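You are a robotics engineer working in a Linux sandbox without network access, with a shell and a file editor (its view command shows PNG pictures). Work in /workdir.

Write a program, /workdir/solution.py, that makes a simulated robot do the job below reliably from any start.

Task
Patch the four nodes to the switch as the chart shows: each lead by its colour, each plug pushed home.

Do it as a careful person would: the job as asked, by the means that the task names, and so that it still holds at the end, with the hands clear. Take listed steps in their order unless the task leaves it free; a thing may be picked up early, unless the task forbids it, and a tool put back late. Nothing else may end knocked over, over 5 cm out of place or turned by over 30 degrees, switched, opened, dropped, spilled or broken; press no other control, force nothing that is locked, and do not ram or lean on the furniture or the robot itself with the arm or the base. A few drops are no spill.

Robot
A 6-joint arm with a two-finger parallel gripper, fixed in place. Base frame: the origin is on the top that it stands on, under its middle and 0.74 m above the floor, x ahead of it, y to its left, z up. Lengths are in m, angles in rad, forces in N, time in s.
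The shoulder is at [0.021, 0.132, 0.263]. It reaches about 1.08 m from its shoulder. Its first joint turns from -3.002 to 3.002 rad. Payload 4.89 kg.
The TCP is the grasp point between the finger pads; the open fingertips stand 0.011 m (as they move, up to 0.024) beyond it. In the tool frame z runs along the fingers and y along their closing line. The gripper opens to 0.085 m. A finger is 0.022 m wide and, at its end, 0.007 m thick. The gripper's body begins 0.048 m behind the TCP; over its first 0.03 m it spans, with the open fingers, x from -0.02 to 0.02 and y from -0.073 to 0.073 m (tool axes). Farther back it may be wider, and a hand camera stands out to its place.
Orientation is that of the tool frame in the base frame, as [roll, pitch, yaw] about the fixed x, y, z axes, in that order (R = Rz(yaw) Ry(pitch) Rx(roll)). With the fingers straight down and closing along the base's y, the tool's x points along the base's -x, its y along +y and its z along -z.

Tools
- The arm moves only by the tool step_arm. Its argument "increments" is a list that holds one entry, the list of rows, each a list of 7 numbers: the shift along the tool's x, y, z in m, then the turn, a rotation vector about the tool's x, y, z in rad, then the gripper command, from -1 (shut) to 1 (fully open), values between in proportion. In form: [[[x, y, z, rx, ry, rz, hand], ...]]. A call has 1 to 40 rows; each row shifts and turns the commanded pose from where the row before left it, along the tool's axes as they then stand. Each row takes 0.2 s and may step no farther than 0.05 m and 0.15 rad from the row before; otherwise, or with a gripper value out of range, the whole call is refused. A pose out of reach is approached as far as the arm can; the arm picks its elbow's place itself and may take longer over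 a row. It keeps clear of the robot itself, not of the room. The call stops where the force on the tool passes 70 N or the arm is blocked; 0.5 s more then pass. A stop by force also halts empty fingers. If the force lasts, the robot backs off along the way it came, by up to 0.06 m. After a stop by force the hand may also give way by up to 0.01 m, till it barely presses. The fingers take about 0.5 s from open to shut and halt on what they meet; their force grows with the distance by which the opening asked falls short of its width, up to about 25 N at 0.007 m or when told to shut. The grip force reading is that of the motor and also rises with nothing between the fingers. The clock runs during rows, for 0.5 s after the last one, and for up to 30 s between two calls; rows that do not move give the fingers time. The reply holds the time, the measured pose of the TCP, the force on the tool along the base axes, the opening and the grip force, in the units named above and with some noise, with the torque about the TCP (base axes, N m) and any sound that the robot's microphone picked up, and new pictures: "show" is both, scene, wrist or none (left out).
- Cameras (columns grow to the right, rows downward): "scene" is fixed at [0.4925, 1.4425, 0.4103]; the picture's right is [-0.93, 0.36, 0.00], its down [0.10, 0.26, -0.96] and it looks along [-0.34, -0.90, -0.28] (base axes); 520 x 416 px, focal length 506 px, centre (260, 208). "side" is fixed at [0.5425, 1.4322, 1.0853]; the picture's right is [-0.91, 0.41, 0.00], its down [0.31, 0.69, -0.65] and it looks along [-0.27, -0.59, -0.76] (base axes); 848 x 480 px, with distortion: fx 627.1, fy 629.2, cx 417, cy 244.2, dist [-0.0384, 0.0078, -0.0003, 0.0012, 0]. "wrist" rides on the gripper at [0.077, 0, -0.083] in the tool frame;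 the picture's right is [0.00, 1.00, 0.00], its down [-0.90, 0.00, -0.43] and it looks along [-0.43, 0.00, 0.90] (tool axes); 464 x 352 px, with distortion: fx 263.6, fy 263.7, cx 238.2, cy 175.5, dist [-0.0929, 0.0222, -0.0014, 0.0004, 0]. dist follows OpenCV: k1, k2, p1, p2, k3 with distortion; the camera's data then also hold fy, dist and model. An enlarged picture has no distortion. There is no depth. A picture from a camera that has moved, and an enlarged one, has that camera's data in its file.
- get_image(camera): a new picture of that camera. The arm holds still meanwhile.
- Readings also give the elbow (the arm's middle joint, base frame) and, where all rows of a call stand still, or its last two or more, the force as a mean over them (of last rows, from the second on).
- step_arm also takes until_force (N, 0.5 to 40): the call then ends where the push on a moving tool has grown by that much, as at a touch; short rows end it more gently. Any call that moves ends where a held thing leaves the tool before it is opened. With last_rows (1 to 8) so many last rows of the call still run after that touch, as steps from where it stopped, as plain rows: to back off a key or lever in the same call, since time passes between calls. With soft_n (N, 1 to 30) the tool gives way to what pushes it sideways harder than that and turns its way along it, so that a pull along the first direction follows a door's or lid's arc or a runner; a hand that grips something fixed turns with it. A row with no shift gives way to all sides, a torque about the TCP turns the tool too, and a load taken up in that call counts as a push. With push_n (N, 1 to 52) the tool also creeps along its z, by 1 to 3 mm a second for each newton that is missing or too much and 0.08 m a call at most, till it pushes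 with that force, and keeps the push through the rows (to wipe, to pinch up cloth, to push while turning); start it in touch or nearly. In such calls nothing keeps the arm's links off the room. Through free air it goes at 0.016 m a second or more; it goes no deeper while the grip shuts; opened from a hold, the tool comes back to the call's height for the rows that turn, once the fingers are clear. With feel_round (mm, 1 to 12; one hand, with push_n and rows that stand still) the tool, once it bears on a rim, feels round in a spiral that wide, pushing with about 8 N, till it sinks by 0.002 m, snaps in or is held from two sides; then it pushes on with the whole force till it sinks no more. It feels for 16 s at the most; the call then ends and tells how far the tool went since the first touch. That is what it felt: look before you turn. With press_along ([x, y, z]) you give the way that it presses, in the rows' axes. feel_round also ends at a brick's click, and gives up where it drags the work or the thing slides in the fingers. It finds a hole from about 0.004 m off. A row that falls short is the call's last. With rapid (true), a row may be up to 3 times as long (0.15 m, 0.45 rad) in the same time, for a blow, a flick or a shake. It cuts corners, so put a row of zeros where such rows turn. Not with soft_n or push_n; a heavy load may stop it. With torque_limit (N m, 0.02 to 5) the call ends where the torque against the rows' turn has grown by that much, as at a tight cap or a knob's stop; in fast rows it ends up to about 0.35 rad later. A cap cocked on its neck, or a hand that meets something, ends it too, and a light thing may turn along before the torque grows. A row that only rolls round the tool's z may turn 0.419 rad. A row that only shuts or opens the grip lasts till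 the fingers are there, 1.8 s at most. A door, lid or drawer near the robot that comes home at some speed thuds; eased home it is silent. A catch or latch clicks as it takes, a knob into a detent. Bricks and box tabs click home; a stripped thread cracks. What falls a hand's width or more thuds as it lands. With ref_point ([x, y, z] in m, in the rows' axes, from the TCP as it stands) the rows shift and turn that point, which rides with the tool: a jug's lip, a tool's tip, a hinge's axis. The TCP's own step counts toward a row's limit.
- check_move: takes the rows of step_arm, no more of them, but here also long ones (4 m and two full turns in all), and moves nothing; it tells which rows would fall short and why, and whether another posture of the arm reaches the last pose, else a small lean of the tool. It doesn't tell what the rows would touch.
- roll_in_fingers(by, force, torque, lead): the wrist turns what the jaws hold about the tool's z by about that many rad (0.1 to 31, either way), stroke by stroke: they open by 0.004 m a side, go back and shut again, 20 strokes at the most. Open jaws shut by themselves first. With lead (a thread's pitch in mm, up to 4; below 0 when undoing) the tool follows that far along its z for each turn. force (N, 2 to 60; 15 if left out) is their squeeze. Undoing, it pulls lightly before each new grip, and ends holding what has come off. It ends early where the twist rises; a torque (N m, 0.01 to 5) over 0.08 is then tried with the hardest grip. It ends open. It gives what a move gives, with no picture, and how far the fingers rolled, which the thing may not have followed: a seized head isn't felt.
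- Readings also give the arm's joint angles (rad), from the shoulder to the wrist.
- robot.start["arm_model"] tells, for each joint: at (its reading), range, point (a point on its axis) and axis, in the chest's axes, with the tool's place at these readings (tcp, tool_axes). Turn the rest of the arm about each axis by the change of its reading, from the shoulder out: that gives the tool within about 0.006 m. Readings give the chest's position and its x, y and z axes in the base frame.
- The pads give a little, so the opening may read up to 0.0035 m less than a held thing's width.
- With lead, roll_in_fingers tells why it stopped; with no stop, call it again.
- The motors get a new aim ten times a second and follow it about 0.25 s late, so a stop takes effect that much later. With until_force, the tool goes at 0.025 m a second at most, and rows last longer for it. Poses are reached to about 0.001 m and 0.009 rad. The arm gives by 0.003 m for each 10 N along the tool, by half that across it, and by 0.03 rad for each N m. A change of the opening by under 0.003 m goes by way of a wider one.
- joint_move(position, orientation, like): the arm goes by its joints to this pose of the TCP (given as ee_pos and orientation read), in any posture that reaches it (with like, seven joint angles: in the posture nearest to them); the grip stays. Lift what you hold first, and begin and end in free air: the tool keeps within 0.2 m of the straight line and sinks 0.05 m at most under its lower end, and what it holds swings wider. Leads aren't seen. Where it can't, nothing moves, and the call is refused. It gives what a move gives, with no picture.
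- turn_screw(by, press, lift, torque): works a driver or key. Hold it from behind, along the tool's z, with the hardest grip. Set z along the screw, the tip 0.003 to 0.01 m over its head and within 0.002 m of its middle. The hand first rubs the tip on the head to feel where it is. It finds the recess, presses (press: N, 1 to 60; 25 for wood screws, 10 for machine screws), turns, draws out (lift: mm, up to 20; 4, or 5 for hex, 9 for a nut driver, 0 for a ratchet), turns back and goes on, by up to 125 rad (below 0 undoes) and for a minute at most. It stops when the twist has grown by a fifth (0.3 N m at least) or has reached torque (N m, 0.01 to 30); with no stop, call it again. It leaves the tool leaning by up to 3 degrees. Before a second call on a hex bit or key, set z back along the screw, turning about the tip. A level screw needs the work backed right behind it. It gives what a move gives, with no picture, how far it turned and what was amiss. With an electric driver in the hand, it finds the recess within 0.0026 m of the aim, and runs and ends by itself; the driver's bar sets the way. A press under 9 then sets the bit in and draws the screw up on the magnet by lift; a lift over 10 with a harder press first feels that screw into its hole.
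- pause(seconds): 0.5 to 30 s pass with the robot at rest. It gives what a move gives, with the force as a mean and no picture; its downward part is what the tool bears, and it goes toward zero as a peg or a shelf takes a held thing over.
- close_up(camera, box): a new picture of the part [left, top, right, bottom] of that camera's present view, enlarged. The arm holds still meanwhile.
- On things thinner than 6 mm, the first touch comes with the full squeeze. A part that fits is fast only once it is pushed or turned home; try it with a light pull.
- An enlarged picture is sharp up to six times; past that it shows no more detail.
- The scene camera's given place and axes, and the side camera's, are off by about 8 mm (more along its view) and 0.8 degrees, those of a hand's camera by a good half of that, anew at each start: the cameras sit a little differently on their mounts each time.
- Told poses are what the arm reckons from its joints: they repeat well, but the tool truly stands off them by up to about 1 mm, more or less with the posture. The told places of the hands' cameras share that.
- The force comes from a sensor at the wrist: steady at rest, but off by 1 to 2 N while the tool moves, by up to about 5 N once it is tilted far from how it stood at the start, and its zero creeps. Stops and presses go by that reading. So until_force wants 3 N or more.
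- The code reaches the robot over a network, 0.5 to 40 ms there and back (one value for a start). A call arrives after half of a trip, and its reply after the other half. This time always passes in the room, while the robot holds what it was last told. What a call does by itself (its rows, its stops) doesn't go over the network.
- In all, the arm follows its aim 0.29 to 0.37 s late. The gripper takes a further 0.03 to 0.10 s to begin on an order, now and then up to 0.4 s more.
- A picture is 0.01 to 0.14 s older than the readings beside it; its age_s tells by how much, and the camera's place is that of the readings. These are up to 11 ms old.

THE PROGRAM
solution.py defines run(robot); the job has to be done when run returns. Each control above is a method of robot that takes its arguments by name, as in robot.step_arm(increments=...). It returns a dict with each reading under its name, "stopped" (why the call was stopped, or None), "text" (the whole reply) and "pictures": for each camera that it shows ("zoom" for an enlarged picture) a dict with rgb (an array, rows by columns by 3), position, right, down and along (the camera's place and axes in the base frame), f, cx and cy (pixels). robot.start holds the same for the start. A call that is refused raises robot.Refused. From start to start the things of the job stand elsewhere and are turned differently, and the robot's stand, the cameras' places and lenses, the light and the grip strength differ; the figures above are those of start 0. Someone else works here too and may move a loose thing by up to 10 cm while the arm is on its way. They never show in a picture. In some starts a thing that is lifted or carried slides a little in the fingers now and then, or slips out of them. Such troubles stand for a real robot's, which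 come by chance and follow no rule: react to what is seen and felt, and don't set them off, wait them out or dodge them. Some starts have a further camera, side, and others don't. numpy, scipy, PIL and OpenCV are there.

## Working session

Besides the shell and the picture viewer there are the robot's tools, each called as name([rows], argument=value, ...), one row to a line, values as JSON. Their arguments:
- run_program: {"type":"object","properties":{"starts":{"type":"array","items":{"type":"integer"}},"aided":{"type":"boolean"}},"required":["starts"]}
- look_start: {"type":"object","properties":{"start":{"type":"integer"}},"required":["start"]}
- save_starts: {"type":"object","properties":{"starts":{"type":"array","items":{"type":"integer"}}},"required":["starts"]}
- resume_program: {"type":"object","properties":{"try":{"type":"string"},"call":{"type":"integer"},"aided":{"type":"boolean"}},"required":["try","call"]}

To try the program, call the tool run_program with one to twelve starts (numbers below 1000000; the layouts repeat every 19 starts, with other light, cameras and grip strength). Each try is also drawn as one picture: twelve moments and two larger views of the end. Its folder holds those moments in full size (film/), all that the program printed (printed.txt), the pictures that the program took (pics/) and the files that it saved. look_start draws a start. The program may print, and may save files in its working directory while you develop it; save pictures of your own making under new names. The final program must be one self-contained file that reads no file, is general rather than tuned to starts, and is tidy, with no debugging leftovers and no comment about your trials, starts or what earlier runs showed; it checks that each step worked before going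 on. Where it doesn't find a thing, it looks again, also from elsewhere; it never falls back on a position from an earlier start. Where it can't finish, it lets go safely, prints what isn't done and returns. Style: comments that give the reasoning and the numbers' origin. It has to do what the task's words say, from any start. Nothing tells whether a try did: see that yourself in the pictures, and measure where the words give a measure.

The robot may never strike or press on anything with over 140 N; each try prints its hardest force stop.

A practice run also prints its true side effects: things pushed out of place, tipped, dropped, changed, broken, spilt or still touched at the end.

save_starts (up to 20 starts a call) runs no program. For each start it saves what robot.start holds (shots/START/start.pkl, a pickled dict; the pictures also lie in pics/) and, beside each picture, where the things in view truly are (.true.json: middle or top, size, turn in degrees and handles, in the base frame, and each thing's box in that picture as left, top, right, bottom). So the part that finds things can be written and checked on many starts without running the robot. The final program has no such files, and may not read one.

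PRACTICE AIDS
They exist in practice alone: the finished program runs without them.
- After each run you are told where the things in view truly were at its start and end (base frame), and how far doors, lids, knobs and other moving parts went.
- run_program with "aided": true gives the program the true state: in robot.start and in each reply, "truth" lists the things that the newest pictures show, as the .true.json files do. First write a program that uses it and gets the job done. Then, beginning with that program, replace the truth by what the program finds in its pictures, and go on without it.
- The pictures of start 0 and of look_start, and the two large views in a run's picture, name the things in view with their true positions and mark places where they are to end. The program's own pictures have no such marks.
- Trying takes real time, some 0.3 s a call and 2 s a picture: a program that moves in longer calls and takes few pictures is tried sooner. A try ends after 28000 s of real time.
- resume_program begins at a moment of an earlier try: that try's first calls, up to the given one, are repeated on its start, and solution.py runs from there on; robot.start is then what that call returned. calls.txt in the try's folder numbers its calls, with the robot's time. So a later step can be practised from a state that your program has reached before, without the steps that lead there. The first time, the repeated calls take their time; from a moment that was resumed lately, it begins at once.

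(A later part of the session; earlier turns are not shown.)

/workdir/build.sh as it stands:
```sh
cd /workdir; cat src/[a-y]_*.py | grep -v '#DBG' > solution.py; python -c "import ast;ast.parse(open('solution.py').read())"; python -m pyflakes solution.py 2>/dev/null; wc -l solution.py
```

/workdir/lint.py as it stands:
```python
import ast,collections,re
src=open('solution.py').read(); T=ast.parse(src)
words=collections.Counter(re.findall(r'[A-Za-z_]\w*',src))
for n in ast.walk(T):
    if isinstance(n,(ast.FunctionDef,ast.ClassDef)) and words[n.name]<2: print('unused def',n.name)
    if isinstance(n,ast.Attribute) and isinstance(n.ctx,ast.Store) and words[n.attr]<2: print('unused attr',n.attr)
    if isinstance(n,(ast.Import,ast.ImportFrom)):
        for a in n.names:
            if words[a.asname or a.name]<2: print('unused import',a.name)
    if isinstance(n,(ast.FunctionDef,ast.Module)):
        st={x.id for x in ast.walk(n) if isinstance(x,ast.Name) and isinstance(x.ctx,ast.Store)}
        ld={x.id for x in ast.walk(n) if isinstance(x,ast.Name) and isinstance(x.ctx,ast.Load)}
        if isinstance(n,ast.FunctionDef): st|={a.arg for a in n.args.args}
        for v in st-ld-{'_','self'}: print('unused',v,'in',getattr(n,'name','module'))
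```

run_program(starts=[1352,1367], aided=true)

```text
start 1352: the program ran to its end; ended at 1183 s after 682 calls; force stops 0; side effects: none; picture: runs/039_start1352/film.png
truly, at the start (base frame, m): red patch lead middle [0.283, 0.789, 0.003]; red patch plug middle [0.191, 0.768, 0.006], turned 89.0 degrees; red patch plug middle [0.191, 0.811, 0.006], turned 89.0 degrees; green patch lead middle [0.255, 0.582, 0.003]; green patch plug middle [0.162, 0.583, 0.006], turned 77.0 degrees; green patch plug middle [0.172, 0.625, 0.006], turned 77.0 degrees; yellow patch lead middle [0.302, 0.886, 0.003]; yellow patch plug middle [0.212, 0.863, 0.006], turned 91.0 degrees; yellow patch plug middle [0.211, 0.906, 0.006], turned 91.0 degrees; blue patch lead middle [0.303, 0.708, 0.003]; blue patch plug middle [0.215, 0.673, 0.006], turned 98.0 degrees; blue patch plug middle [0.209, 0.716, 0.006], turned 98.0 degrees; orange t-shirt middle [0.127, 0.393, 0.03], its own corners (two of the hem, then the upper outer ends) [[0.162, 0.382, 0.002], [0.152, 0.324, 0.002], [0.171, 0.361, 0.023], [0.092, 0.393, 0.002]], the middle of its top edge [0.093, 0.329, 0.002], 21% lying open
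truly, at the end (base frame, m): red patch lead middle [0.173, 0.671, 0.021]; red patch plug middle [0.094, 0.591, 0.042], turned 91.0 degrees; red patch plug middle [0.094, 0.754, 0.042], turned 87.0 degrees; green patch lead middle [0.181, 0.667, 0.023]; green patch plug middle [0.094, 0.637, 0.043], turned 91.0 degrees; green patch plug middle [0.094, 0.695, 0.042], turned 91.0 degrees; yellow patch lead middle [0.182, 0.813, 0.024]; yellow patch plug middle [0.094, 0.784, 0.042], turned 89.0 degrees; yellow patch plug middle [0.093, 0.842, 0.042], turned 89.0 degrees; blue patch lead middle [0.174, 0.807, 0.024]; blue patch plug middle [0.094, 0.725, 0.042], turned 93.0 degrees; blue patch plug middle [0.094, 0.888, 0.042], turned 87.0 degrees; patch rig middle [0.032, 0.739, 0.04], turned 90.0 degrees; yellow node module middle [0.178, 0.955, 0.031], turned 90.0 degrees; green node module middle [0.083, 0.955, 0.031], turned 90.0 degrees; patch chart middle [-0.1, 0.727, 0.13], turned 98.0 degrees
All four leads are patched and latched.

start 1367: the program ran to its end; ended at 944 s after 574 calls; force stops 0; side effects: none; picture: runs/039_start1367/film.png
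truly, at the start (base frame, m): red patch lead middle [0.652, -0.197, 0.003]; red patch plug middle [0.695, -0.28, 0.006], turned -166.0 degrees; red patch plug middle [0.653, -0.291, 0.006], turned -166.0 degrees; green patch lead middle [0.864, -0.227, 0.003]; green patch plug middle [0.864, -0.321, 0.006], turned 167.0 degrees; green patch plug middle [0.822, -0.311, 0.006], turned 167.0 degrees; yellow patch lead middle [0.55, -0.189, 0.003]; yellow patch plug middle [0.59, -0.274, 0.006], turned -168.0 degrees; yellow patch plug middle [0.548, -0.283, 0.006], turned -168.0 degrees; blue patch lead middle [0.781, -0.215, 0.003]; blue patch plug middle [0.782, -0.309, 0.006], turned 167.0 degrees; blue patch plug middle [0.74, -0.299, 0.006], turned 167.0 degrees; power module middle [0.495, -0.222, 0.026], turned 180.0 degrees; grey relay middle [0.453, -0.222, 0.023], turned -180.0 degrees; yellow node module middle [0.495, -0.322, 0.031], turned -180.0 degrees; orange node module middle [0.453, -0.322, 0.031], turned -180.0 degrees
truly, at the end (base frame, m): red patch lead middle [0.765, -0.279, 0.022]; red patch plug middle [0.845, -0.358, 0.042], turned -179.0 degrees; red patch plug middle [0.682, -0.358, 0.042], turned 178.0 degrees; green patch lead middle [0.772, -0.27, 0.023]; green patch plug middle [0.8, -0.358, 0.042], turned 180.0 degrees; green patch plug middle [0.742, -0.359, 0.042], turned -180.0 degrees; yellow patch lead middle [0.622, -0.272, 0.022]; yellow patch plug middle [0.652, -0.359, 0.042], turned -180.0 degrees; yellow patch plug middle [0.594, -0.36, 0.042], turned -180.0 degrees; blue patch lead middle [0.628, -0.28, 0.021]; blue patch plug middle [0.711, -0.359, 0.042], turned -177.0 degrees; blue patch plug middle [0.548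, -0.36, 0.042], turned 179.0 degrees; patch rig middle [0.697, -0.42, 0.04], turned -180.0 degrees; yellow node module middle [0.495, -0.322, 0.031], turned -180.0 degrees; power module middle [0.495, -0.222, 0.026], turned -180.0 degrees; green node module middle [0.495, -0.417, 0.031], turned -180.0 degrees
All four leads are patched and latched.
```

```bash
cd /workdir && for s in 1352 1367; do echo == $s; grep -A5 "TEST" runs/039_start$s/details.txt | grep "TEST\|push\|above\|looking" | cut -c1-150; done
```

```text
== 1352
  TEST forgot A
  above [-2.8  0.2  2.9] -1 -12 0.136 False  gentle 0.0151  cost 0 grip 0.0145 [0.8 0.3 0.2]
  push 4/8 4/11 3/13 1/13 1/15 -1/15 -2/16 -3/16 -5/16 -8/13 False [-8.  -1.5  0.8] pull -5.0 0.5
  TEST left short D 4.3
  above [ 3.4 -0.1 -0.1] 0 -3 0.017 False  gentle 0.0151  cost 0 grip 0.0145 [ 0.6 -0.1  0.6]
  push 7/6 7/8 7/11 5/10 4/11 2/10 2/11 -0/10 -2/10 True [-2.3  0.3 -0.3] pull -4.8 0.2
  TEST left short 4 4.8
  above [ 4.1 -0.3  1.8] 0 1 0.126 False  gentle 0.0151  cost 0 grip 0.0145 [0.8 0.7 0.3]
  push 6/7 6/9 5/11 2/9 True [ 1.9 -0.7  2.2] pull -5.6 0.3
  TEST forgot C
  above [-1.2  0.7  1.7] 0 -4 0.093 False  gentle 0.0151  cost 0 grip 0.0145 [ 1.4 -1.3  0.1]
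  push 3/6 3/8 2/9 1/11 -0/10 -2/11 -3/10 -4/11 -6/11 False [-5.8  1.8  1.3] pull -4.8 0.4
  TEST forgot 1
  above [-1.4  0.9  3.7] 0 -7 0.166 False  gentle 0.0151  cost 0 grip 0.0145 [0.9 1.2 0.3]
  push 3/7 3/11 3/15 1/15 -0/15 -2/15 -2/17 False [-2.  -0.9  0.1] pull -5.6 0.4
  TEST left short B 5.1
  above [2.9 0.6 0.4] 0 2 0.025 False  gentle 0.0151  cost 0 grip 0.0145 [0.6 0.7 0.3]
  push 4/6 4/8 3/10 2/13 -0/11 -2/12 True [-1.6  0.5  0.9] pull -5.4 0.3
== 1367
  TEST left short D 4.3
  above [2.3 0.1 0.5] 0 0 0.046 False  gentle 0.0147  cost 0 grip 0.0144 [-3.1 -0.6 -0.5]
  push 5/8 5/12 3/12 2/11 True [1.6 0.5 1. ] pull -6.3 0.3
  TEST forgot A
  above [-2.6  0.   1.7] 0 -3 0.046 False  gentle 0.0147  cost 0 grip 0.0144 [-2.2  0.  -0.5]
  push 1/7 1/10 1/15 1/17 -1/17 -2/18 False [-1.6 -0.6  1.2] pull -4.9 0.5
  TEST left short 4 4.6
  above [1.8 0.  0.2] 0 6 0.056 False  gentle 0.0152  cost 0 grip 0.0144 [-2.8  0.  -0.7]
  push 2/8 1/10 1/12 -2/11 -3/11 True [-3.2  0.8  1.2] pull -5.7 0.4
  TEST forgot C
  above [-1.8  0.3  1.2] 0 -2 0.05 False  gentle 0.0157  cost 0 grip 0.0144 [-2.9  0.1 -0.8]
  push 2/8 1/10 1/14 1/17 0/21 False [0.1 0.5 1.3] pull -6.7 0.8
  TEST forgot 1
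  above [-0.7  0.4  1.4] 0 0 0.033 False  gentle 0.0147  cost 0 grip 0.0144 [-1.5  0.1 -0.3]
  push 2/8 2/10 1/13 1/16 1/19 False [0.9 0.9 1.9] pull -6.3 0.8
  TEST left short B 4.9
  above [2.2 0.4 0. ] 0 2 0.016 False  gentle 0.0157  cost 0 grip 0.0147 [-3.3 -0.3 -0.4]
  push 4/7 4/10 3/11 2/14 0/12 -2/13 True [-1.8  0.7  0.4] pull -5.4 0.4
```

```bash
cd /workdir && sh build.sh && python lint.py; awk 'length>130' solution.py; grep -n "DBG\|STRESS\|TEST\|truth\|open(\|pickle" solution.py; md5sum solution.py; cp solution.py old/final_040.py; mkdir -p old/src7 && cp src/*.py old/src7/; diff old/final_028.py solution.py | grep '^>' | cut -c1-135
```

```text
1642 solution.py
unused CELL in module
unused def run
unused def __call__
unused def __mul__
e8d66c004b7a56e4454e8d522f4f0404  solution.py
>     def crossing(self, colour):
>         """How far behind its first loose plug's nose the lead's legs cross; 0 if they don't.
> 
>         The two courses also meet at the bend, some 330 mm on in sum; a loop takes up at least 70 mm of that.
>         """
>         legs = [line[:, :2] for line in self.course(colour)]
>         meetings = np.argwhere(cdist(*legs) < 0.003) if len(legs) == 2 else ()
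>         return max((0.016 + 0.001 * i for i, j in meetings if i + j < 260), default=0)
>         The jaws square a boot that lies up to 20 degrees askew; beyond that they jam on its corners.
>                 stances, (0, 10, -10, 20, -20), (0, 0.002, 0.004), (0.005, 0.003)):
>     def cable_grasps(self, plug, beyond=0.0):
>         """Pinches of the cable, `beyond` the nose or more and cheapest first; near the plug it steers the plug best."""
>         for i in range(max(4, round((beyond - 2 * PLUG_END) / 0.004)), len(self.own) - 2):
>         return on_top if on_top and len(self.laid[colour]) < 4 and self.scene.crossing(colour) else plugs
>         if self.anchor(colour) and self.scene.crossing(colour) and self.uncross(colour):
>             return
>                 against = self.against(colour, plug, side, launch)
>                 if against > 0.07 + 0.01 * len(self.laid[colour]):  # from about 0.1 m on, the other plug lands crossed
>                     continue
>                 cost += 30 * against + 20 * abs(depth - 0.09) - 20 * aside
>     def against(self, colour, plug, side, place):
>         """How far the way to `place` leads to the `side` on which the other plug should trail, a U's width behind."""
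>         return max(0, *(U_WIDTH * (end is not plug) - side * place.local(end.p)[1] for end in self.scene.plugs[colour]))
>                      + 30 * self.against(colour, plug, side, place) for place in places]
>     def uncross(self, colour):
>         """Draws a free leg back out from under the plugged one; lifted over it, the lead would coil.
> 
>         The hand stays low and turns the loop open. False if that isn't called for or can't be done.
>         """
>         plug, (port, side) = self.scene.plugs[colour][0], self.anchor(colour)
>         tried_enough = self.failures[colour] % 4 > 1 or len(self.laid[colour]) > 7
>         if tried_enough or side * (self.rig.local(plug.p)[1] - PORTS[port]) > 0.02:
>             return False
>         grasps = Room(self.scene, plug).cable_grasps(plug, self.scene.crossing(colour) + 0.02)
>         for angle, grasp in itertools.product((2, 1.6, 1.2, 0.8), [grasp for grasp in grasps if grasp.cost < 2 * CLEAN][:8]):
>             drawn = Pose(self.rig((0.15, PORTS[port] + side * 0.06, TIP + 0.015)), turn(-angle * side * UP) @ grasp.tool.R)
>             ways = [self.at_height(grasp.tool, TIP + 0.015), drawn]
>             if self.arm.can(drawn_back(grasp.tool, CLEAR), grasp.tool, *ways):
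>                 self.laid[colour].append(drawn.p)
>                 self.pick(colour, plug, grasp)
>                 self.carry(*[way * self.hold.inverse() for way in ways])
>                 self.let_go()
>                 return True
>         return False
> 
>         It shuts gently, in the smallest steps that it can make, because a boot that is struck aslant
>         or squeezed edge to edge snaps over hard.
>             for width in np.linspace(grasp.opening, 0.015, 1 + int((grasp.opening - 0.015) / 0.00305))[1:]:
>                 arm.open_to(width)
>         So the last stretch must come from its `side`, or the lead would land crossed or twisted.
>             stops.insert(1, place.nudged([0, side * 0.05, 0, 0, 0, 0]))
>     def push_home(self, port, again=False):
>         A plug that holds without a snap may only be jammed, so it counts once it was taken anew and pushed `again`.
>         if snapped or again:
>             self.home.add(port)
>         if not self.push_home(port, again=True):
```

run_program(starts=[760,761,762,763,764,765,766,767,768,769])

```text
start 760: the program ran to its end; ended at 853 s after 455 calls; force stops 0; side effects: none; picture: runs/040_start760/film.png
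truly, at the start (base frame, m): red patch lead middle [0.309, 0.762, 0.003]; red patch plug middle [0.215, 0.759, 0.006], turned 78.0 degrees; red patch plug middle [0.224, 0.801, 0.007], turned 79.0 degrees; green patch lead middle [0.233, 0.6, 0.003]; green patch plug middle [0.141, 0.584, 0.006], turned 87.0 degrees; green patch plug middle [0.143, 0.627, 0.006], turned 87.0 degrees; yellow patch lead middle [0.219, 0.806, 0.003]; yellow patch plug middle [0.13, 0.776, 0.006], turned 95.0 degrees; yellow patch plug middle [0.126, 0.819, 0.006], turned 95.0 degrees; blue patch lead middle [0.238, 0.721, 0.003]; blue patch plug middle [0.162, 0.683, 0.006], turned 120.0 degrees; blue patch plug middle [0.14, 0.72, 0.006], turned 120.0 degrees
truly, at the end (base frame, m): red patch lead middle [0.168, 0.665, 0.022]; red patch plug middle [0.087, 0.587, 0.042], turned 90.0 degrees; red patch plug middle [0.092, 0.75, 0.042], turned 87.0 degrees; green patch lead middle [0.177, 0.659, 0.023]; green patch plug middle [0.089, 0.633, 0.042], turned 88.0 degrees; green patch plug middle [0.091, 0.691, 0.042], turned 89.0 degrees; yellow patch lead middle [0.181, 0.808, 0.022]; yellow patch plug middle [0.093, 0.781, 0.042], turned 89.0 degrees; yellow patch plug middle [0.094, 0.839, 0.042], turned 89.0 degrees; blue patch lead middle [0.171, 0.793, 0.022]; blue patch plug middle [0.091, 0.721, 0.042], turned 91.0 degrees; blue patch plug middle [0.095, 0.884, 0.042], turned 86.0 degrees; patch rig middle [0.029, 0.737, 0.039], turned 89.0 degrees; yellow node module middle [0.177, 0.955, 0.03], turned 90.0 degrees; green node module middle [0.082, 0.955, 0.03], turned 90.0 degrees; patch chart middle [-0.11, 0.755, 0.13], turned 97.0 degrees
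the fingers met something beside the red plug; looking again
All four leads are patched and latched.

start 761: the program ran to its end; ended at 854 s after 452 calls; force stops 0; side effects: none; picture: runs/040_start761/film.png
truly, at the start (base frame, m): red patch lead middle [0.277, 0.787, 0.003]; red patch plug middle [0.185, 0.765, 0.006], turned 90.0 degrees; red patch plug middle [0.185, 0.808, 0.006], turned 90.0 degrees; green patch lead middle [0.301, 0.618, 0.003]; green patch plug middle [0.209, 0.599, 0.006], turned 89.0 degrees; green patch plug middle [0.21, 0.642, 0.006], turned 89.0 degrees; yellow patch lead middle [0.246, 0.877, 0.003]; yellow patch plug middle [0.156, 0.852, 0.006], turned 92.0 degrees; yellow patch plug middle [0.154, 0.895, 0.006], turned 92.0 degrees; blue patch lead middle [0.278, 0.682, 0.003]; blue patch plug middle [0.183, 0.683, 0.006], turned 75.0 degrees; blue patch plug middle [0.194, 0.725, 0.006], turned 75.0 degrees; orange t-shirt middle [0.127, 0.393, 0.03], its own corners (two of the hem, then the upper outer ends) [[0.162, 0.382, 0.002], [0.152, 0.324, 0.002], [0.171, 0.361, 0.023], [0.092, 0.393, 0.002]], the middle of its top edge [0.093, 0.329, 0.002], 21% lying open
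truly, at the end (base frame, m): red patch lead middle [0.179, 0.672, 0.023]; red patch plug middle [0.1, 0.591, 0.042], turned 91.0 degrees; red patch plug middle [0.1, 0.754, 0.042], turned 87.0 degrees; green patch lead middle [0.187, 0.666, 0.022]; green patch plug middle [0.099, 0.637, 0.042], turned 90.0 degrees; green patch plug middle [0.099, 0.695, 0.042], turned 90.0 degrees; yellow patch lead middle [0.188, 0.814, 0.024]; yellow patch plug middle [0.1, 0.785, 0.042], turned 90.0 degrees; yellow patch plug middle [0.099, 0.843, 0.042], turned 90.0 degrees; blue patch lead middle [0.179, 0.807, 0.021]; blue patch plug middle [0.1, 0.726, 0.042], turned 93.0 degrees; blue patch plug middle [0.1, 0.888, 0.042], turned 87.0 degrees; patch rig middle [0.038, 0.74, 0.04], turned 90.0 degrees; yellow node module middle [0.178, 0.955, 0.031], turned 90.0 degrees; green node module middle [0.083, 0.955, 0.031], turned 90.0 degrees; orange node module middle [0.178, 0.997, 0.031], turned 90.0 degrees
All four leads are patched and latched.

start 762: the program ran to its end; ended at 845 s after 456 calls; force stops 0; side effects: none; picture: runs/040_start762/film.png
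truly, at the start (base frame, m): red patch lead middle [0.316, 0.782, 0.003]; red patch plug middle [0.225, 0.759, 0.006], turned 91.0 degrees; red patch plug middle [0.224, 0.802, 0.006], turned 91.0 degrees; green patch lead middle [0.316, 0.61, 0.003]; green patch plug middle [0.228, 0.578, 0.006], turned 97.0 degrees; green patch plug middle [0.223, 0.621, 0.006], turned 97.0 degrees; yellow patch lead middle [0.303, 0.887, 0.003]; yellow patch plug middle [0.216, 0.855, 0.006], turned 97.0 degrees; yellow patch plug middle [0.21, 0.898, 0.006], turned 97.0 degrees; blue patch lead middle [0.277, 0.708, 0.003]; blue patch plug middle [0.188, 0.678, 0.006], turned 95.0 degrees; blue patch plug middle [0.184, 0.721, 0.006], turned 95.0 degrees; orange t-shirt middle [0.127, 0.393, 0.03], its own corners (two of the hem, then the upper outer ends) [[0.162, 0.382, 0.002], [0.152, 0.324, 0.002], [0.171, 0.361, 0.023], [0.092, 0.393, 0.002]], the middle of its top edge [0.093, 0.33, 0.002], 21% lying open; patch chart middle [-0.103, 0.733, 0.13], turned 81.0 degrees; patch rig middle [0.063, 0.737, 0.04], turned 91.0 degrees
truly, at the end (base frame, m): red patch lead middle [0.205, 0.673, 0.023]; red patch plug middle [0.128, 0.59, 0.042], turned 94.0 degrees; red patch plug middle [0.124, 0.752, 0.042], turned 89.0 degrees; green patch lead middle [0.213, 0.666, 0.023]; green patch plug middle [0.126, 0.635, 0.042], turned 91.0 degrees; green patch plug middle [0.125, 0.693, 0.042], turned 91.0 degrees; yellow patch lead middle [0.212, 0.814, 0.025]; yellow patch plug middle [0.124, 0.783, 0.042], turned 91.0 degrees; yellow patch plug middle [0.123, 0.841, 0.042], turned 91.0 degrees; blue patch lead middle [0.202, 0.807, 0.021]; blue patch plug middle [0.124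, 0.724, 0.042], turned 94.0 degrees; blue patch plug middle [0.121, 0.886, 0.042], turned 89.0 degrees; patch rig middle [0.063, 0.737, 0.04], turned 91.0 degrees; yellow node module middle [0.178, 0.955, 0.031], turned 90.0 degrees; green node module middle [0.083, 0.955, 0.031], turned 90.0 degrees; power module middle [0.278, 0.955, 0.026], turned 90.0 degrees
All four leads are patched and latched.

start 763: the program ran to its end; ended at 1041 s after 540 calls; force stops 0; side effects: none; picture: runs/040_start763/film.png
truly, at the start (base frame, m): red patch lead middle [0.283, 0.789, 0.003]; red patch plug middle [0.191, 0.769, 0.006], turned 89.0 degrees; red patch plug middle [0.191, 0.812, 0.006], turned 89.0 degrees; green patch lead middle [0.255, 0.582, 0.003]; green patch plug middle [0.162, 0.583, 0.006], turned 77.0 degrees; green patch plug middle [0.172, 0.625, 0.006], turned 77.0 degrees; yellow patch lead middle [0.302, 0.886, 0.003]; yellow patch plug middle [0.212, 0.863, 0.006], turned 91.0 degrees; yellow patch plug middle [0.211, 0.906, 0.006], turned 91.0 degrees; blue patch lead middle [0.303, 0.708, 0.003]; blue patch plug middle [0.215, 0.673, 0.006], turned 98.0 degrees; blue patch plug middle [0.209, 0.716, 0.006], turned 98.0 degrees; orange t-shirt middle [0.127, 0.393, 0.03], its own corners (two of the hem, then the upper outer ends) [[0.162, 0.382, 0.002], [0.152, 0.324, 0.002], [0.171, 0.361, 0.023], [0.092, 0.393, 0.002]], the middle of its top edge [0.093, 0.33, 0.002], 21% lying open; patch chart middle [-0.1, 0.727, 0.13], turned 98.0 degrees; patch rig middle [0.049, 0.74, 0.04], turned 91.0 degrees
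truly, at the end (base frame, m): red patch lead middle [0.191, 0.674, 0.021]; red patch plug middle [0.113, 0.593, 0.042], turned 92.0 degrees; red patch plug middle [0.11, 0.755, 0.042], turned 89.0 degrees; green patch lead middle [0.199, 0.669, 0.021]; green patch plug middle [0.112, 0.638, 0.042], turned 91.0 degrees; green patch plug middle [0.111, 0.696, 0.042], turned 91.0 degrees; yellow patch lead middle [0.197, 0.817, 0.024]; yellow patch plug middle [0.109, 0.786, 0.042], turned 91.0 degrees; yellow patch plug middle [0.109, 0.844, 0.042], turned 91.0 degrees; blue patch lead middle [0.19, 0.81, 0.024]; blue patch plug middle [0.111, 0.727, 0.042], turned 94.0 degrees; blue patch plug middle [0.108, 0.889, 0.042], turned 88.0 degrees; patch rig middle [0.049, 0.74, 0.04], turned 91.0 degrees; yellow node module middle [0.178, 0.955, 0.031], turned 90.0 degrees; green node module middle [0.083, 0.955, 0.031], turned 90.0 degrees; power module middle [0.278, 0.955, 0.026], turned 90.0 degrees
All four leads are patched and latched.

start 764: the program ran to its end; ended at 1003 s after 531 calls; force stops 0; side effects: none; picture: runs/040_start764/film.png
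truly, at the start (base frame, m): red patch lead middle [0.3, 0.768, 0.003]; red patch plug middle [0.206, 0.755, 0.006], turned 85.0 degrees; red patch plug middle [0.21, 0.797, 0.006], turned 85.0 degrees; green patch lead middle [0.297, 0.612, 0.003]; green patch plug middle [0.207, 0.584, 0.006], turned 94.0 degrees; green patch plug middle [0.204, 0.627, 0.006], turned 94.0 degrees; yellow patch lead middle [0.255, 0.903, 0.003]; yellow patch plug middle [0.18, 0.849, 0.006], turned 115.0 degrees; yellow patch plug middle [0.161, 0.888, 0.006], turned 115.0 degrees; blue patch lead middle [0.228, 0.708, 0.003]; blue patch plug middle [0.137, 0.686, 0.006], turned 90.0 degrees; blue patch plug middle [0.137, 0.729, 0.006], turned 90.0 degrees
truly, at the end (base frame, m): red patch lead middle [0.168, 0.683, 0.024]; red patch plug middle [0.095, 0.597, 0.042], turned 96.0 degrees; red patch plug middle [0.082, 0.759, 0.042], turned 92.0 degrees; green patch lead middle [0.177, 0.679, 0.024]; green patch plug middle [0.091, 0.643, 0.042], turned 95.0 degrees; green patch plug middle [0.086, 0.701, 0.042], turned 95.0 degrees; yellow patch lead middle [0.163, 0.823, 0.023]; yellow patch plug middle [0.079, 0.79, 0.042], turned 95.0 degrees; yellow patch plug middle [0.074, 0.848, 0.042], turned 95.0 degrees; blue patch lead middle [0.156, 0.819, 0.022]; blue patch plug middle [0.084, 0.731, 0.042], turned 97.0 degrees; blue patch plug middle [0.07, 0.893, 0.042], turned 93.0 degrees; patch rig middle [0.021, 0.74, 0.039], turned 95.0 degrees; green node module middle [0.082, 0.955, 0.03], turned 90.0 degrees; yellow node module middle [0.177, 0.955, 0.03], turned 90.0 degrees; red node module middle [0.082, 0.997, 0.03], turned 90.0 degrees
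All four leads are patched and latched.

start 765: the program ran to its end; ended at 932 s after 476 calls; force stops 0; side effects: none; picture: runs/040_start765/film.png
truly, at the start (base frame, m): red patch lead middle [0.669, -0.243, 0.003]; red patch plug middle [0.697, -0.332, 0.006], turned -176.0 degrees; red patch plug middle [0.654, -0.335, 0.006], turned -176.0 degrees; green patch lead middle [0.867, -0.23, 0.003]; green patch plug middle [0.86, -0.324, 0.006], turned 163.0 degrees; green patch plug middle [0.819, -0.311, 0.006], turned 163.0 degrees; yellow patch lead middle [0.551, -0.239, 0.003]; yellow patch plug middle [0.603, -0.317, 0.006], turned -160.0 degrees; yellow patch plug middle [0.562, -0.332, 0.006], turned -160.0 degrees; blue patch lead middle [0.759, -0.22, 0.003]; blue patch plug middle [0.778, -0.312, 0.006], turned 178.0 degrees; blue patch plug middle [0.735, -0.311, 0.006], turned 178.0 degrees; carrier board leaflet middle [0.31, -0.591, 0.133], turned 180.0 degrees; red node module middle [0.453, -0.417, 0.031], turned -180.0 degrees; green node module middle [0.495, -0.417, 0.031], turned -180.0 degrees; orange node module middle [0.453, -0.322, 0.031], turned -180.0 degrees
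truly, at the end (base frame, m): red patch lead middle [0.783, -0.305, 0.021]; red patch plug middle [0.86, -0.387, 0.042], turned -180.0 degrees; red patch plug middle [0.698, -0.38, 0.042], turned 175.0 degrees; green patch lead middle [0.79, -0.296, 0.022]; green patch plug middle [0.816, -0.384, 0.042], turned 177.0 degrees; green patch plug middle [0.758, -0.382, 0.042], turned 177.0 degrees; yellow patch lead middle [0.644, -0.291, 0.022]; yellow patch plug middle [0.668, -0.378, 0.042], turned 177.0 degrees; yellow patch plug middle [0.609, -0.376, 0.043], turned 177.0 degrees; blue patch lead middle [0.65, -0.298, 0.023]; blue patch plug middle [0.727, -0.381, 0.042], turned 180.0 degrees; blue patch plug middle [0.564, -0.373, 0.042], turned 175.0 degrees; patch rig middle [0.71, -0.442, 0.04], turned 177.0 degrees; yellow node module middle [0.495, -0.322, 0.031], turned -180.0 degrees; green node module middle [0.495, -0.417, 0.031], turned -180.0 degrees; power module middle [0.495, -0.222, 0.026], turned 180.0 degrees
All four leads are patched and latched.

start 766: the program ran to its end; ended at 841 s after 461 calls; force stops 0; side effects: none; picture: runs/040_start766/film.png
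truly, at the start (base frame, m): red patch lead middle [0.283, 0.791, 0.003]; red patch plug middle [0.193, 0.762, 0.006], turned 95.0 degrees; red patch plug middle [0.19, 0.805, 0.006], turned 95.0 degrees; green patch lead middle [0.266, 0.614, 0.003]; green patch plug middle [0.174, 0.595, 0.006], turned 89.0 degrees; green patch plug middle [0.175, 0.638, 0.006], turned 89.0 degrees; yellow patch lead middle [0.309, 0.891, 0.003]; yellow patch plug middle [0.218, 0.87, 0.006], turned 90.0 degrees; yellow patch plug middle [0.218, 0.913, 0.006], turned 90.0 degrees; blue patch lead middle [0.247, 0.7, 0.003]; blue patch plug middle [0.156, 0.676, 0.006], turned 91.0 degrees; blue patch plug middle [0.155, 0.719, 0.006], turned 91.0 degrees; orange t-shirt middle [0.127, 0.393, 0.03], its own corners (two of the hem, then the upper outer ends) [[0.162, 0.382, 0.002], [0.152, 0.324, 0.002], [0.171, 0.361, 0.023], [0.092, 0.393, 0.002]], the middle of its top edge [0.093, 0.33, 0.002], 21% lying open
truly, at the end (base frame, m): red patch lead middle [0.187, 0.677, 0.023]; red patch plug middle [0.108, 0.596, 0.042], turned 91.0 degrees; red patch plug middle [0.108, 0.759, 0.042], turned 88.0 degrees; green patch lead middle [0.196, 0.671, 0.022]; green patch plug middle [0.109, 0.642, 0.042], turned 90.0 degrees; green patch plug middle [0.107, 0.7, 0.042], turned 90.0 degrees; yellow patch lead middle [0.196, 0.819, 0.026]; yellow patch plug middle [0.108, 0.79, 0.042], turned 90.0 degrees; yellow patch plug middle [0.107, 0.848, 0.042], turned 90.0 degrees; blue patch lead middle [0.187, 0.812, 0.021]; blue patch plug middle [0.108, 0.73, 0.042], turned 92.0 degrees; blue patch plug middle [0.107, 0.893, 0.042], turned 89.0 degrees; patch rig middle [0.046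, 0.744, 0.04], turned 90.0 degrees; yellow node module middle [0.178, 0.955, 0.031], turned 90.0 degrees; green node module middle [0.083, 0.955, 0.031], turned 90.0 degrees; orange node module middle [0.178, 0.997, 0.031], turned 90.0 degrees
All four leads are patched and latched.

start 767: the program ran to its end; ended at 871 s after 458 calls; force stops 0; side effects: none; picture: runs/040_start767/film.png
truly, at the start (base frame, m): red patch lead middle [0.283, 0.798, 0.003]; red patch plug middle [0.193, 0.77, 0.006], turned 94.0 degrees; red patch plug middle [0.19, 0.813, 0.006], turned 94.0 degrees; green patch lead middle [0.3, 0.613, 0.003]; green patch plug middle [0.212, 0.582, 0.006], turned 96.0 degrees; green patch plug middle [0.207, 0.625, 0.006], turned 96.0 degrees; yellow patch lead middle [0.257, 0.871, 0.003]; yellow patch plug middle [0.165, 0.855, 0.006], turned 87.0 degrees; yellow patch plug middle [0.168, 0.898, 0.006], turned 87.0 degrees; blue patch lead middle [0.271, 0.687, 0.003]; blue patch plug middle [0.177, 0.684, 0.006], turned 78.0 degrees; blue patch plug middle [0.186, 0.727, 0.006], turned 78.0 degrees; orange t-shirt middle [0.127, 0.393, 0.03], its own corners (two of the hem, then the upper outer ends) [[0.162, 0.382, 0.002], [0.152, 0.324, 0.002], [0.171, 0.361, 0.023], [0.092, 0.393, 0.002]], the middle of its top edge [0.093, 0.329, 0.002], 21% lying open
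truly, at the end (base frame, m): red patch lead middle [0.178, 0.671, 0.023]; red patch plug middle [0.1, 0.591, 0.042], turned 91.0 degrees; red patch plug middle [0.099, 0.754, 0.042], turned 87.0 degrees; green patch lead middle [0.188, 0.665, 0.022]; green patch plug middle [0.1, 0.637, 0.042], turned 90.0 degrees; green patch plug middle [0.101, 0.695, 0.042], turned 90.0 degrees; yellow patch lead middle [0.189, 0.815, 0.025]; yellow patch plug middle [0.101, 0.785, 0.042], turned 90.0 degrees; yellow patch plug middle [0.1, 0.843, 0.042], turned 90.0 degrees; blue patch lead middle [0.179, 0.806, 0.022]; blue patch plug middle [0.1, 0.726, 0.042], turned 93.0 degrees; blue patch plug middle [0.101, 0.888, 0.042], turned 87.0 degrees; patch rig middle [0.038, 0.74, 0.04], turned 90.0 degrees; yellow node module middle [0.178, 0.955, 0.031], turned 90.0 degrees; green node module middle [0.083, 0.955, 0.031], turned 90.0 degrees; patch chart middle [-0.098, 0.76, 0.13], turned 91.0 degrees
All four leads are patched and latched.

start 768: the program ran to its end; ended at 983 s after 522 calls; force stops 0; side effects: none; picture: runs/040_start768/film.png
truly, at the start (base frame, m): red patch lead middle [0.23, 0.787, 0.003]; red patch plug middle [0.137, 0.769, 0.006], turned 87.0 degrees; red patch plug middle [0.139, 0.812, 0.006], turned 87.0 degrees; green patch lead middle [0.274, 0.62, 0.003]; green patch plug middle [0.184, 0.596, 0.006], turned 92.0 degrees; green patch plug middle [0.182, 0.639, 0.006], turned 92.0 degrees; yellow patch lead middle [0.307, 0.885, 0.003]; yellow patch plug middle [0.22, 0.85, 0.006], turned 99.0 degrees; yellow patch plug middle [0.214, 0.893, 0.006], turned 99.0 degrees; blue patch lead middle [0.272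, 0.717, 0.003]; blue patch plug middle [0.182, 0.691, 0.006], turned 93.0 degrees; blue patch plug middle [0.18, 0.734, 0.006], turned 93.0 degrees; orange t-shirt middle [0.127, 0.393, 0.03], its own corners (two of the hem, then the upper outer ends) [[0.162, 0.382, 0.002], [0.152, 0.324, 0.002], [0.171, 0.361, 0.023], [0.092, 0.393, 0.002]], the middle of its top edge [0.093, 0.329, 0.002], 21% lying open
truly, at the end (base frame, m): red patch lead middle [0.176, 0.67, 0.021]; red patch plug middle [0.097, 0.591, 0.042], turned 91.0 degrees; red patch plug middle [0.098, 0.754, 0.042], turned 87.0 degrees; green patch lead middle [0.186, 0.665, 0.022]; green patch plug middle [0.098, 0.636, 0.042], turned 90.0 degrees; green patch plug middle [0.098, 0.694, 0.042], turned 90.0 degrees; yellow patch lead middle [0.187, 0.813, 0.025]; yellow patch plug middle [0.099, 0.785, 0.042], turned 90.0 degrees; yellow patch plug middle [0.099, 0.843, 0.042], turned 90.0 degrees; blue patch lead middle [0.179, 0.805, 0.024]; blue patch plug middle [0.098, 0.725, 0.042], turned 90.0 degrees; blue patch plug middle [0.1, 0.888, 0.042], turned 88.0 degrees; patch rig middle [0.037, 0.74, 0.04], turned 90.0 degrees; yellow node module middle [0.178, 0.955, 0.031], turned 90.0 degrees; green node module middle [0.083, 0.955, 0.031], turned 90.0 degrees; patch chart middle [-0.083, 0.723, 0.13], turned 89.0 degrees
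All four leads are patched and latched.

start 769: the program ran to its end; ended at 1203 s after 596 calls; force stops 0; side effects: none; picture: runs/040_start769/film.png
truly, at the start (base frame, m): red patch lead middle [0.262, 0.765, 0.003]; red patch plug middle [0.168, 0.762, 0.006], turned 79.0 degrees; red patch plug middle [0.176, 0.804, 0.006], turned 79.0 degrees; green patch lead middle [0.226, 0.62, 0.003]; green patch plug middle [0.135, 0.599, 0.006], turned 90.0 degrees; green patch plug middle [0.135, 0.642, 0.006], turned 90.0 degrees; yellow patch lead middle [0.28, 0.859, 0.003]; yellow patch plug middle [0.187, 0.849, 0.006], turned 83.0 degrees; yellow patch plug middle [0.192, 0.892, 0.006], turned 83.0 degrees; blue patch lead middle [0.313, 0.687, 0.003]; blue patch plug middle [0.222, 0.663, 0.006], turned 92.0 degrees; blue patch plug middle [0.221, 0.706, 0.006], turned 92.0 degrees; orange t-shirt middle [0.127, 0.393, 0.03], its own corners (two of the hem, then the upper outer ends) [[0.162, 0.382, 0.002], [0.152, 0.324, 0.002], [0.171, 0.361, 0.023], [0.092, 0.393, 0.002]], the middle of its top edge [0.093, 0.33, 0.002], 21% lying open; patch chart middle [-0.108, 0.758, 0.13], turned 87.0 degrees
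truly, at the end (base frame, m): red patch lead middle [0.176, 0.673, 0.021]; red patch plug middle [0.098, 0.592, 0.042], turned 92.0 degrees; red patch plug middle [0.096, 0.755, 0.042], turned 88.0 degrees; green patch lead middle [0.184, 0.666, 0.021]; green patch plug middle [0.098, 0.637, 0.042], turned 91.0 degrees; green patch plug middle [0.096, 0.695, 0.042], turned 90.0 degrees; yellow patch lead middle [0.185, 0.811, 0.033]; yellow patch plug middle [0.096, 0.844, 0.042], turned -89.0 degrees; yellow patch plug middle [0.096, 0.785, 0.042], turned -90.0 degrees; blue patch lead middle [0.175, 0.808, 0.023]; blue patch plug middle [0.097, 0.726, 0.042], turned 92.0 degrees; blue patch plug middle [0.095, 0.889, 0.042], turned 90.0 degrees; patch rig middle [0.035, 0.74, 0.04], turned 90.0 degrees; yellow node module middle [0.178, 0.955, 0.031], turned 90.0 degrees; green node module middle [0.083, 0.955, 0.031], turned 90.0 degrees; patch chart middle [-0.108, 0.758, 0.13], turned 87.0 degrees
All four leads are patched and latched.
```

```bash
cd /workdir && md5sum solution.py old/final_040.py && wc -l solution.py && python lint.py | head -20 && ls runs | tail -15
```

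```text
e8d66c004b7a56e4454e8d522f4f0404  solution.py
e8d66c004b7a56e4454e8d522f4f0404  old/final_040.py
1642 solution.py
unused CELL in module
unused def run
unused def __call__
unused def __mul__
036_start1348
037_start1341
038_start1341
039_start1352
039_start1367
040_start760
040_start761
040_start762
040_start763
040_start764
040_start765
040_start766
040_start767
040_start768
040_start769
```

View /workdir/runs/040_start769/film.png

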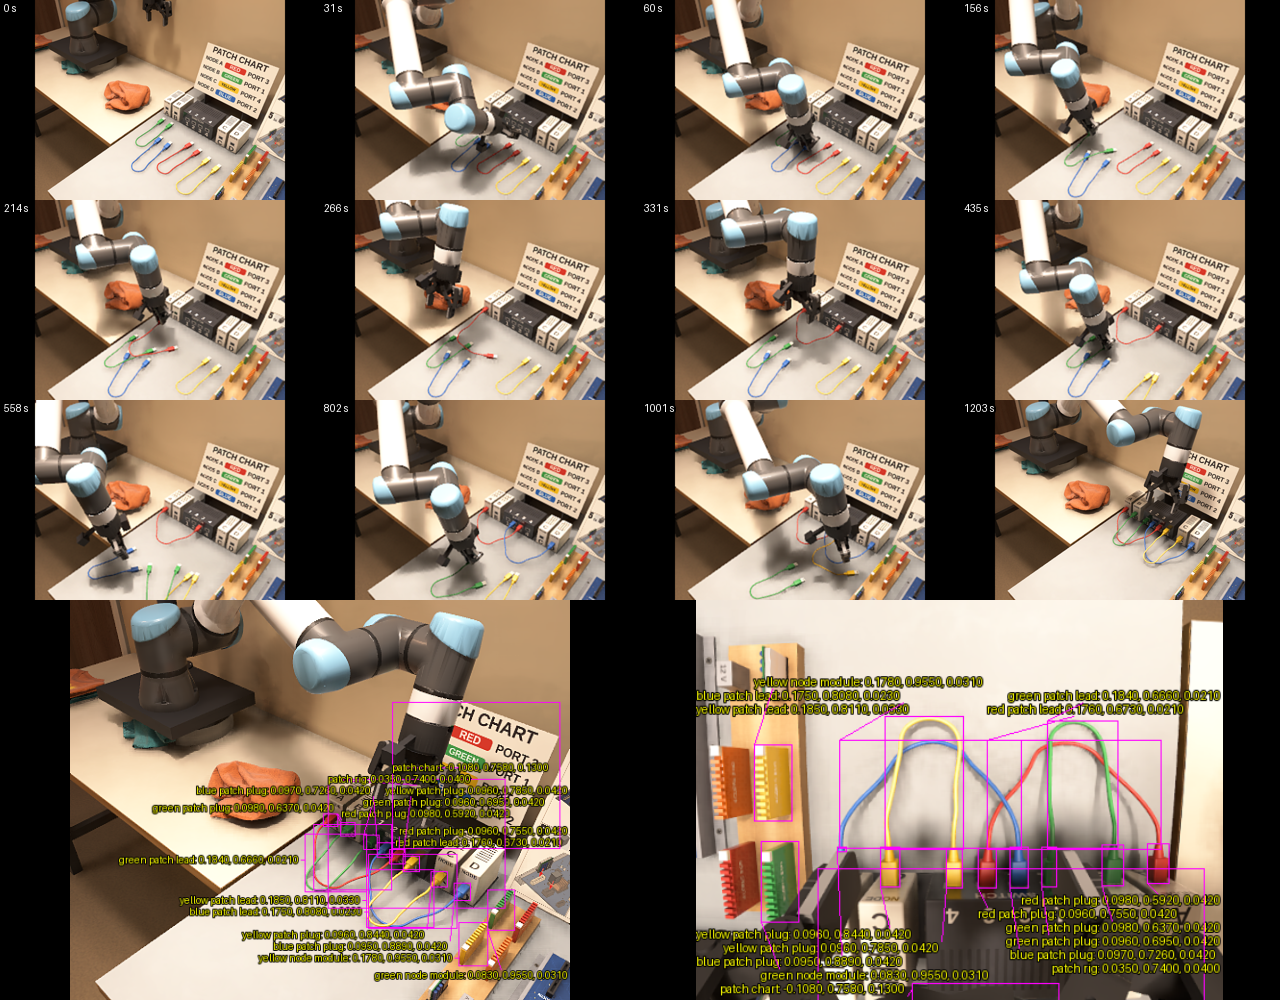

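```bash
cd /workdir && ls runs/040_start769 && cat runs/040_start769/printed.txt | head -60
```

```text
calls.txt
film
film.png
pics
printed.txt
solution.py
All four leads are patched and latched.
```

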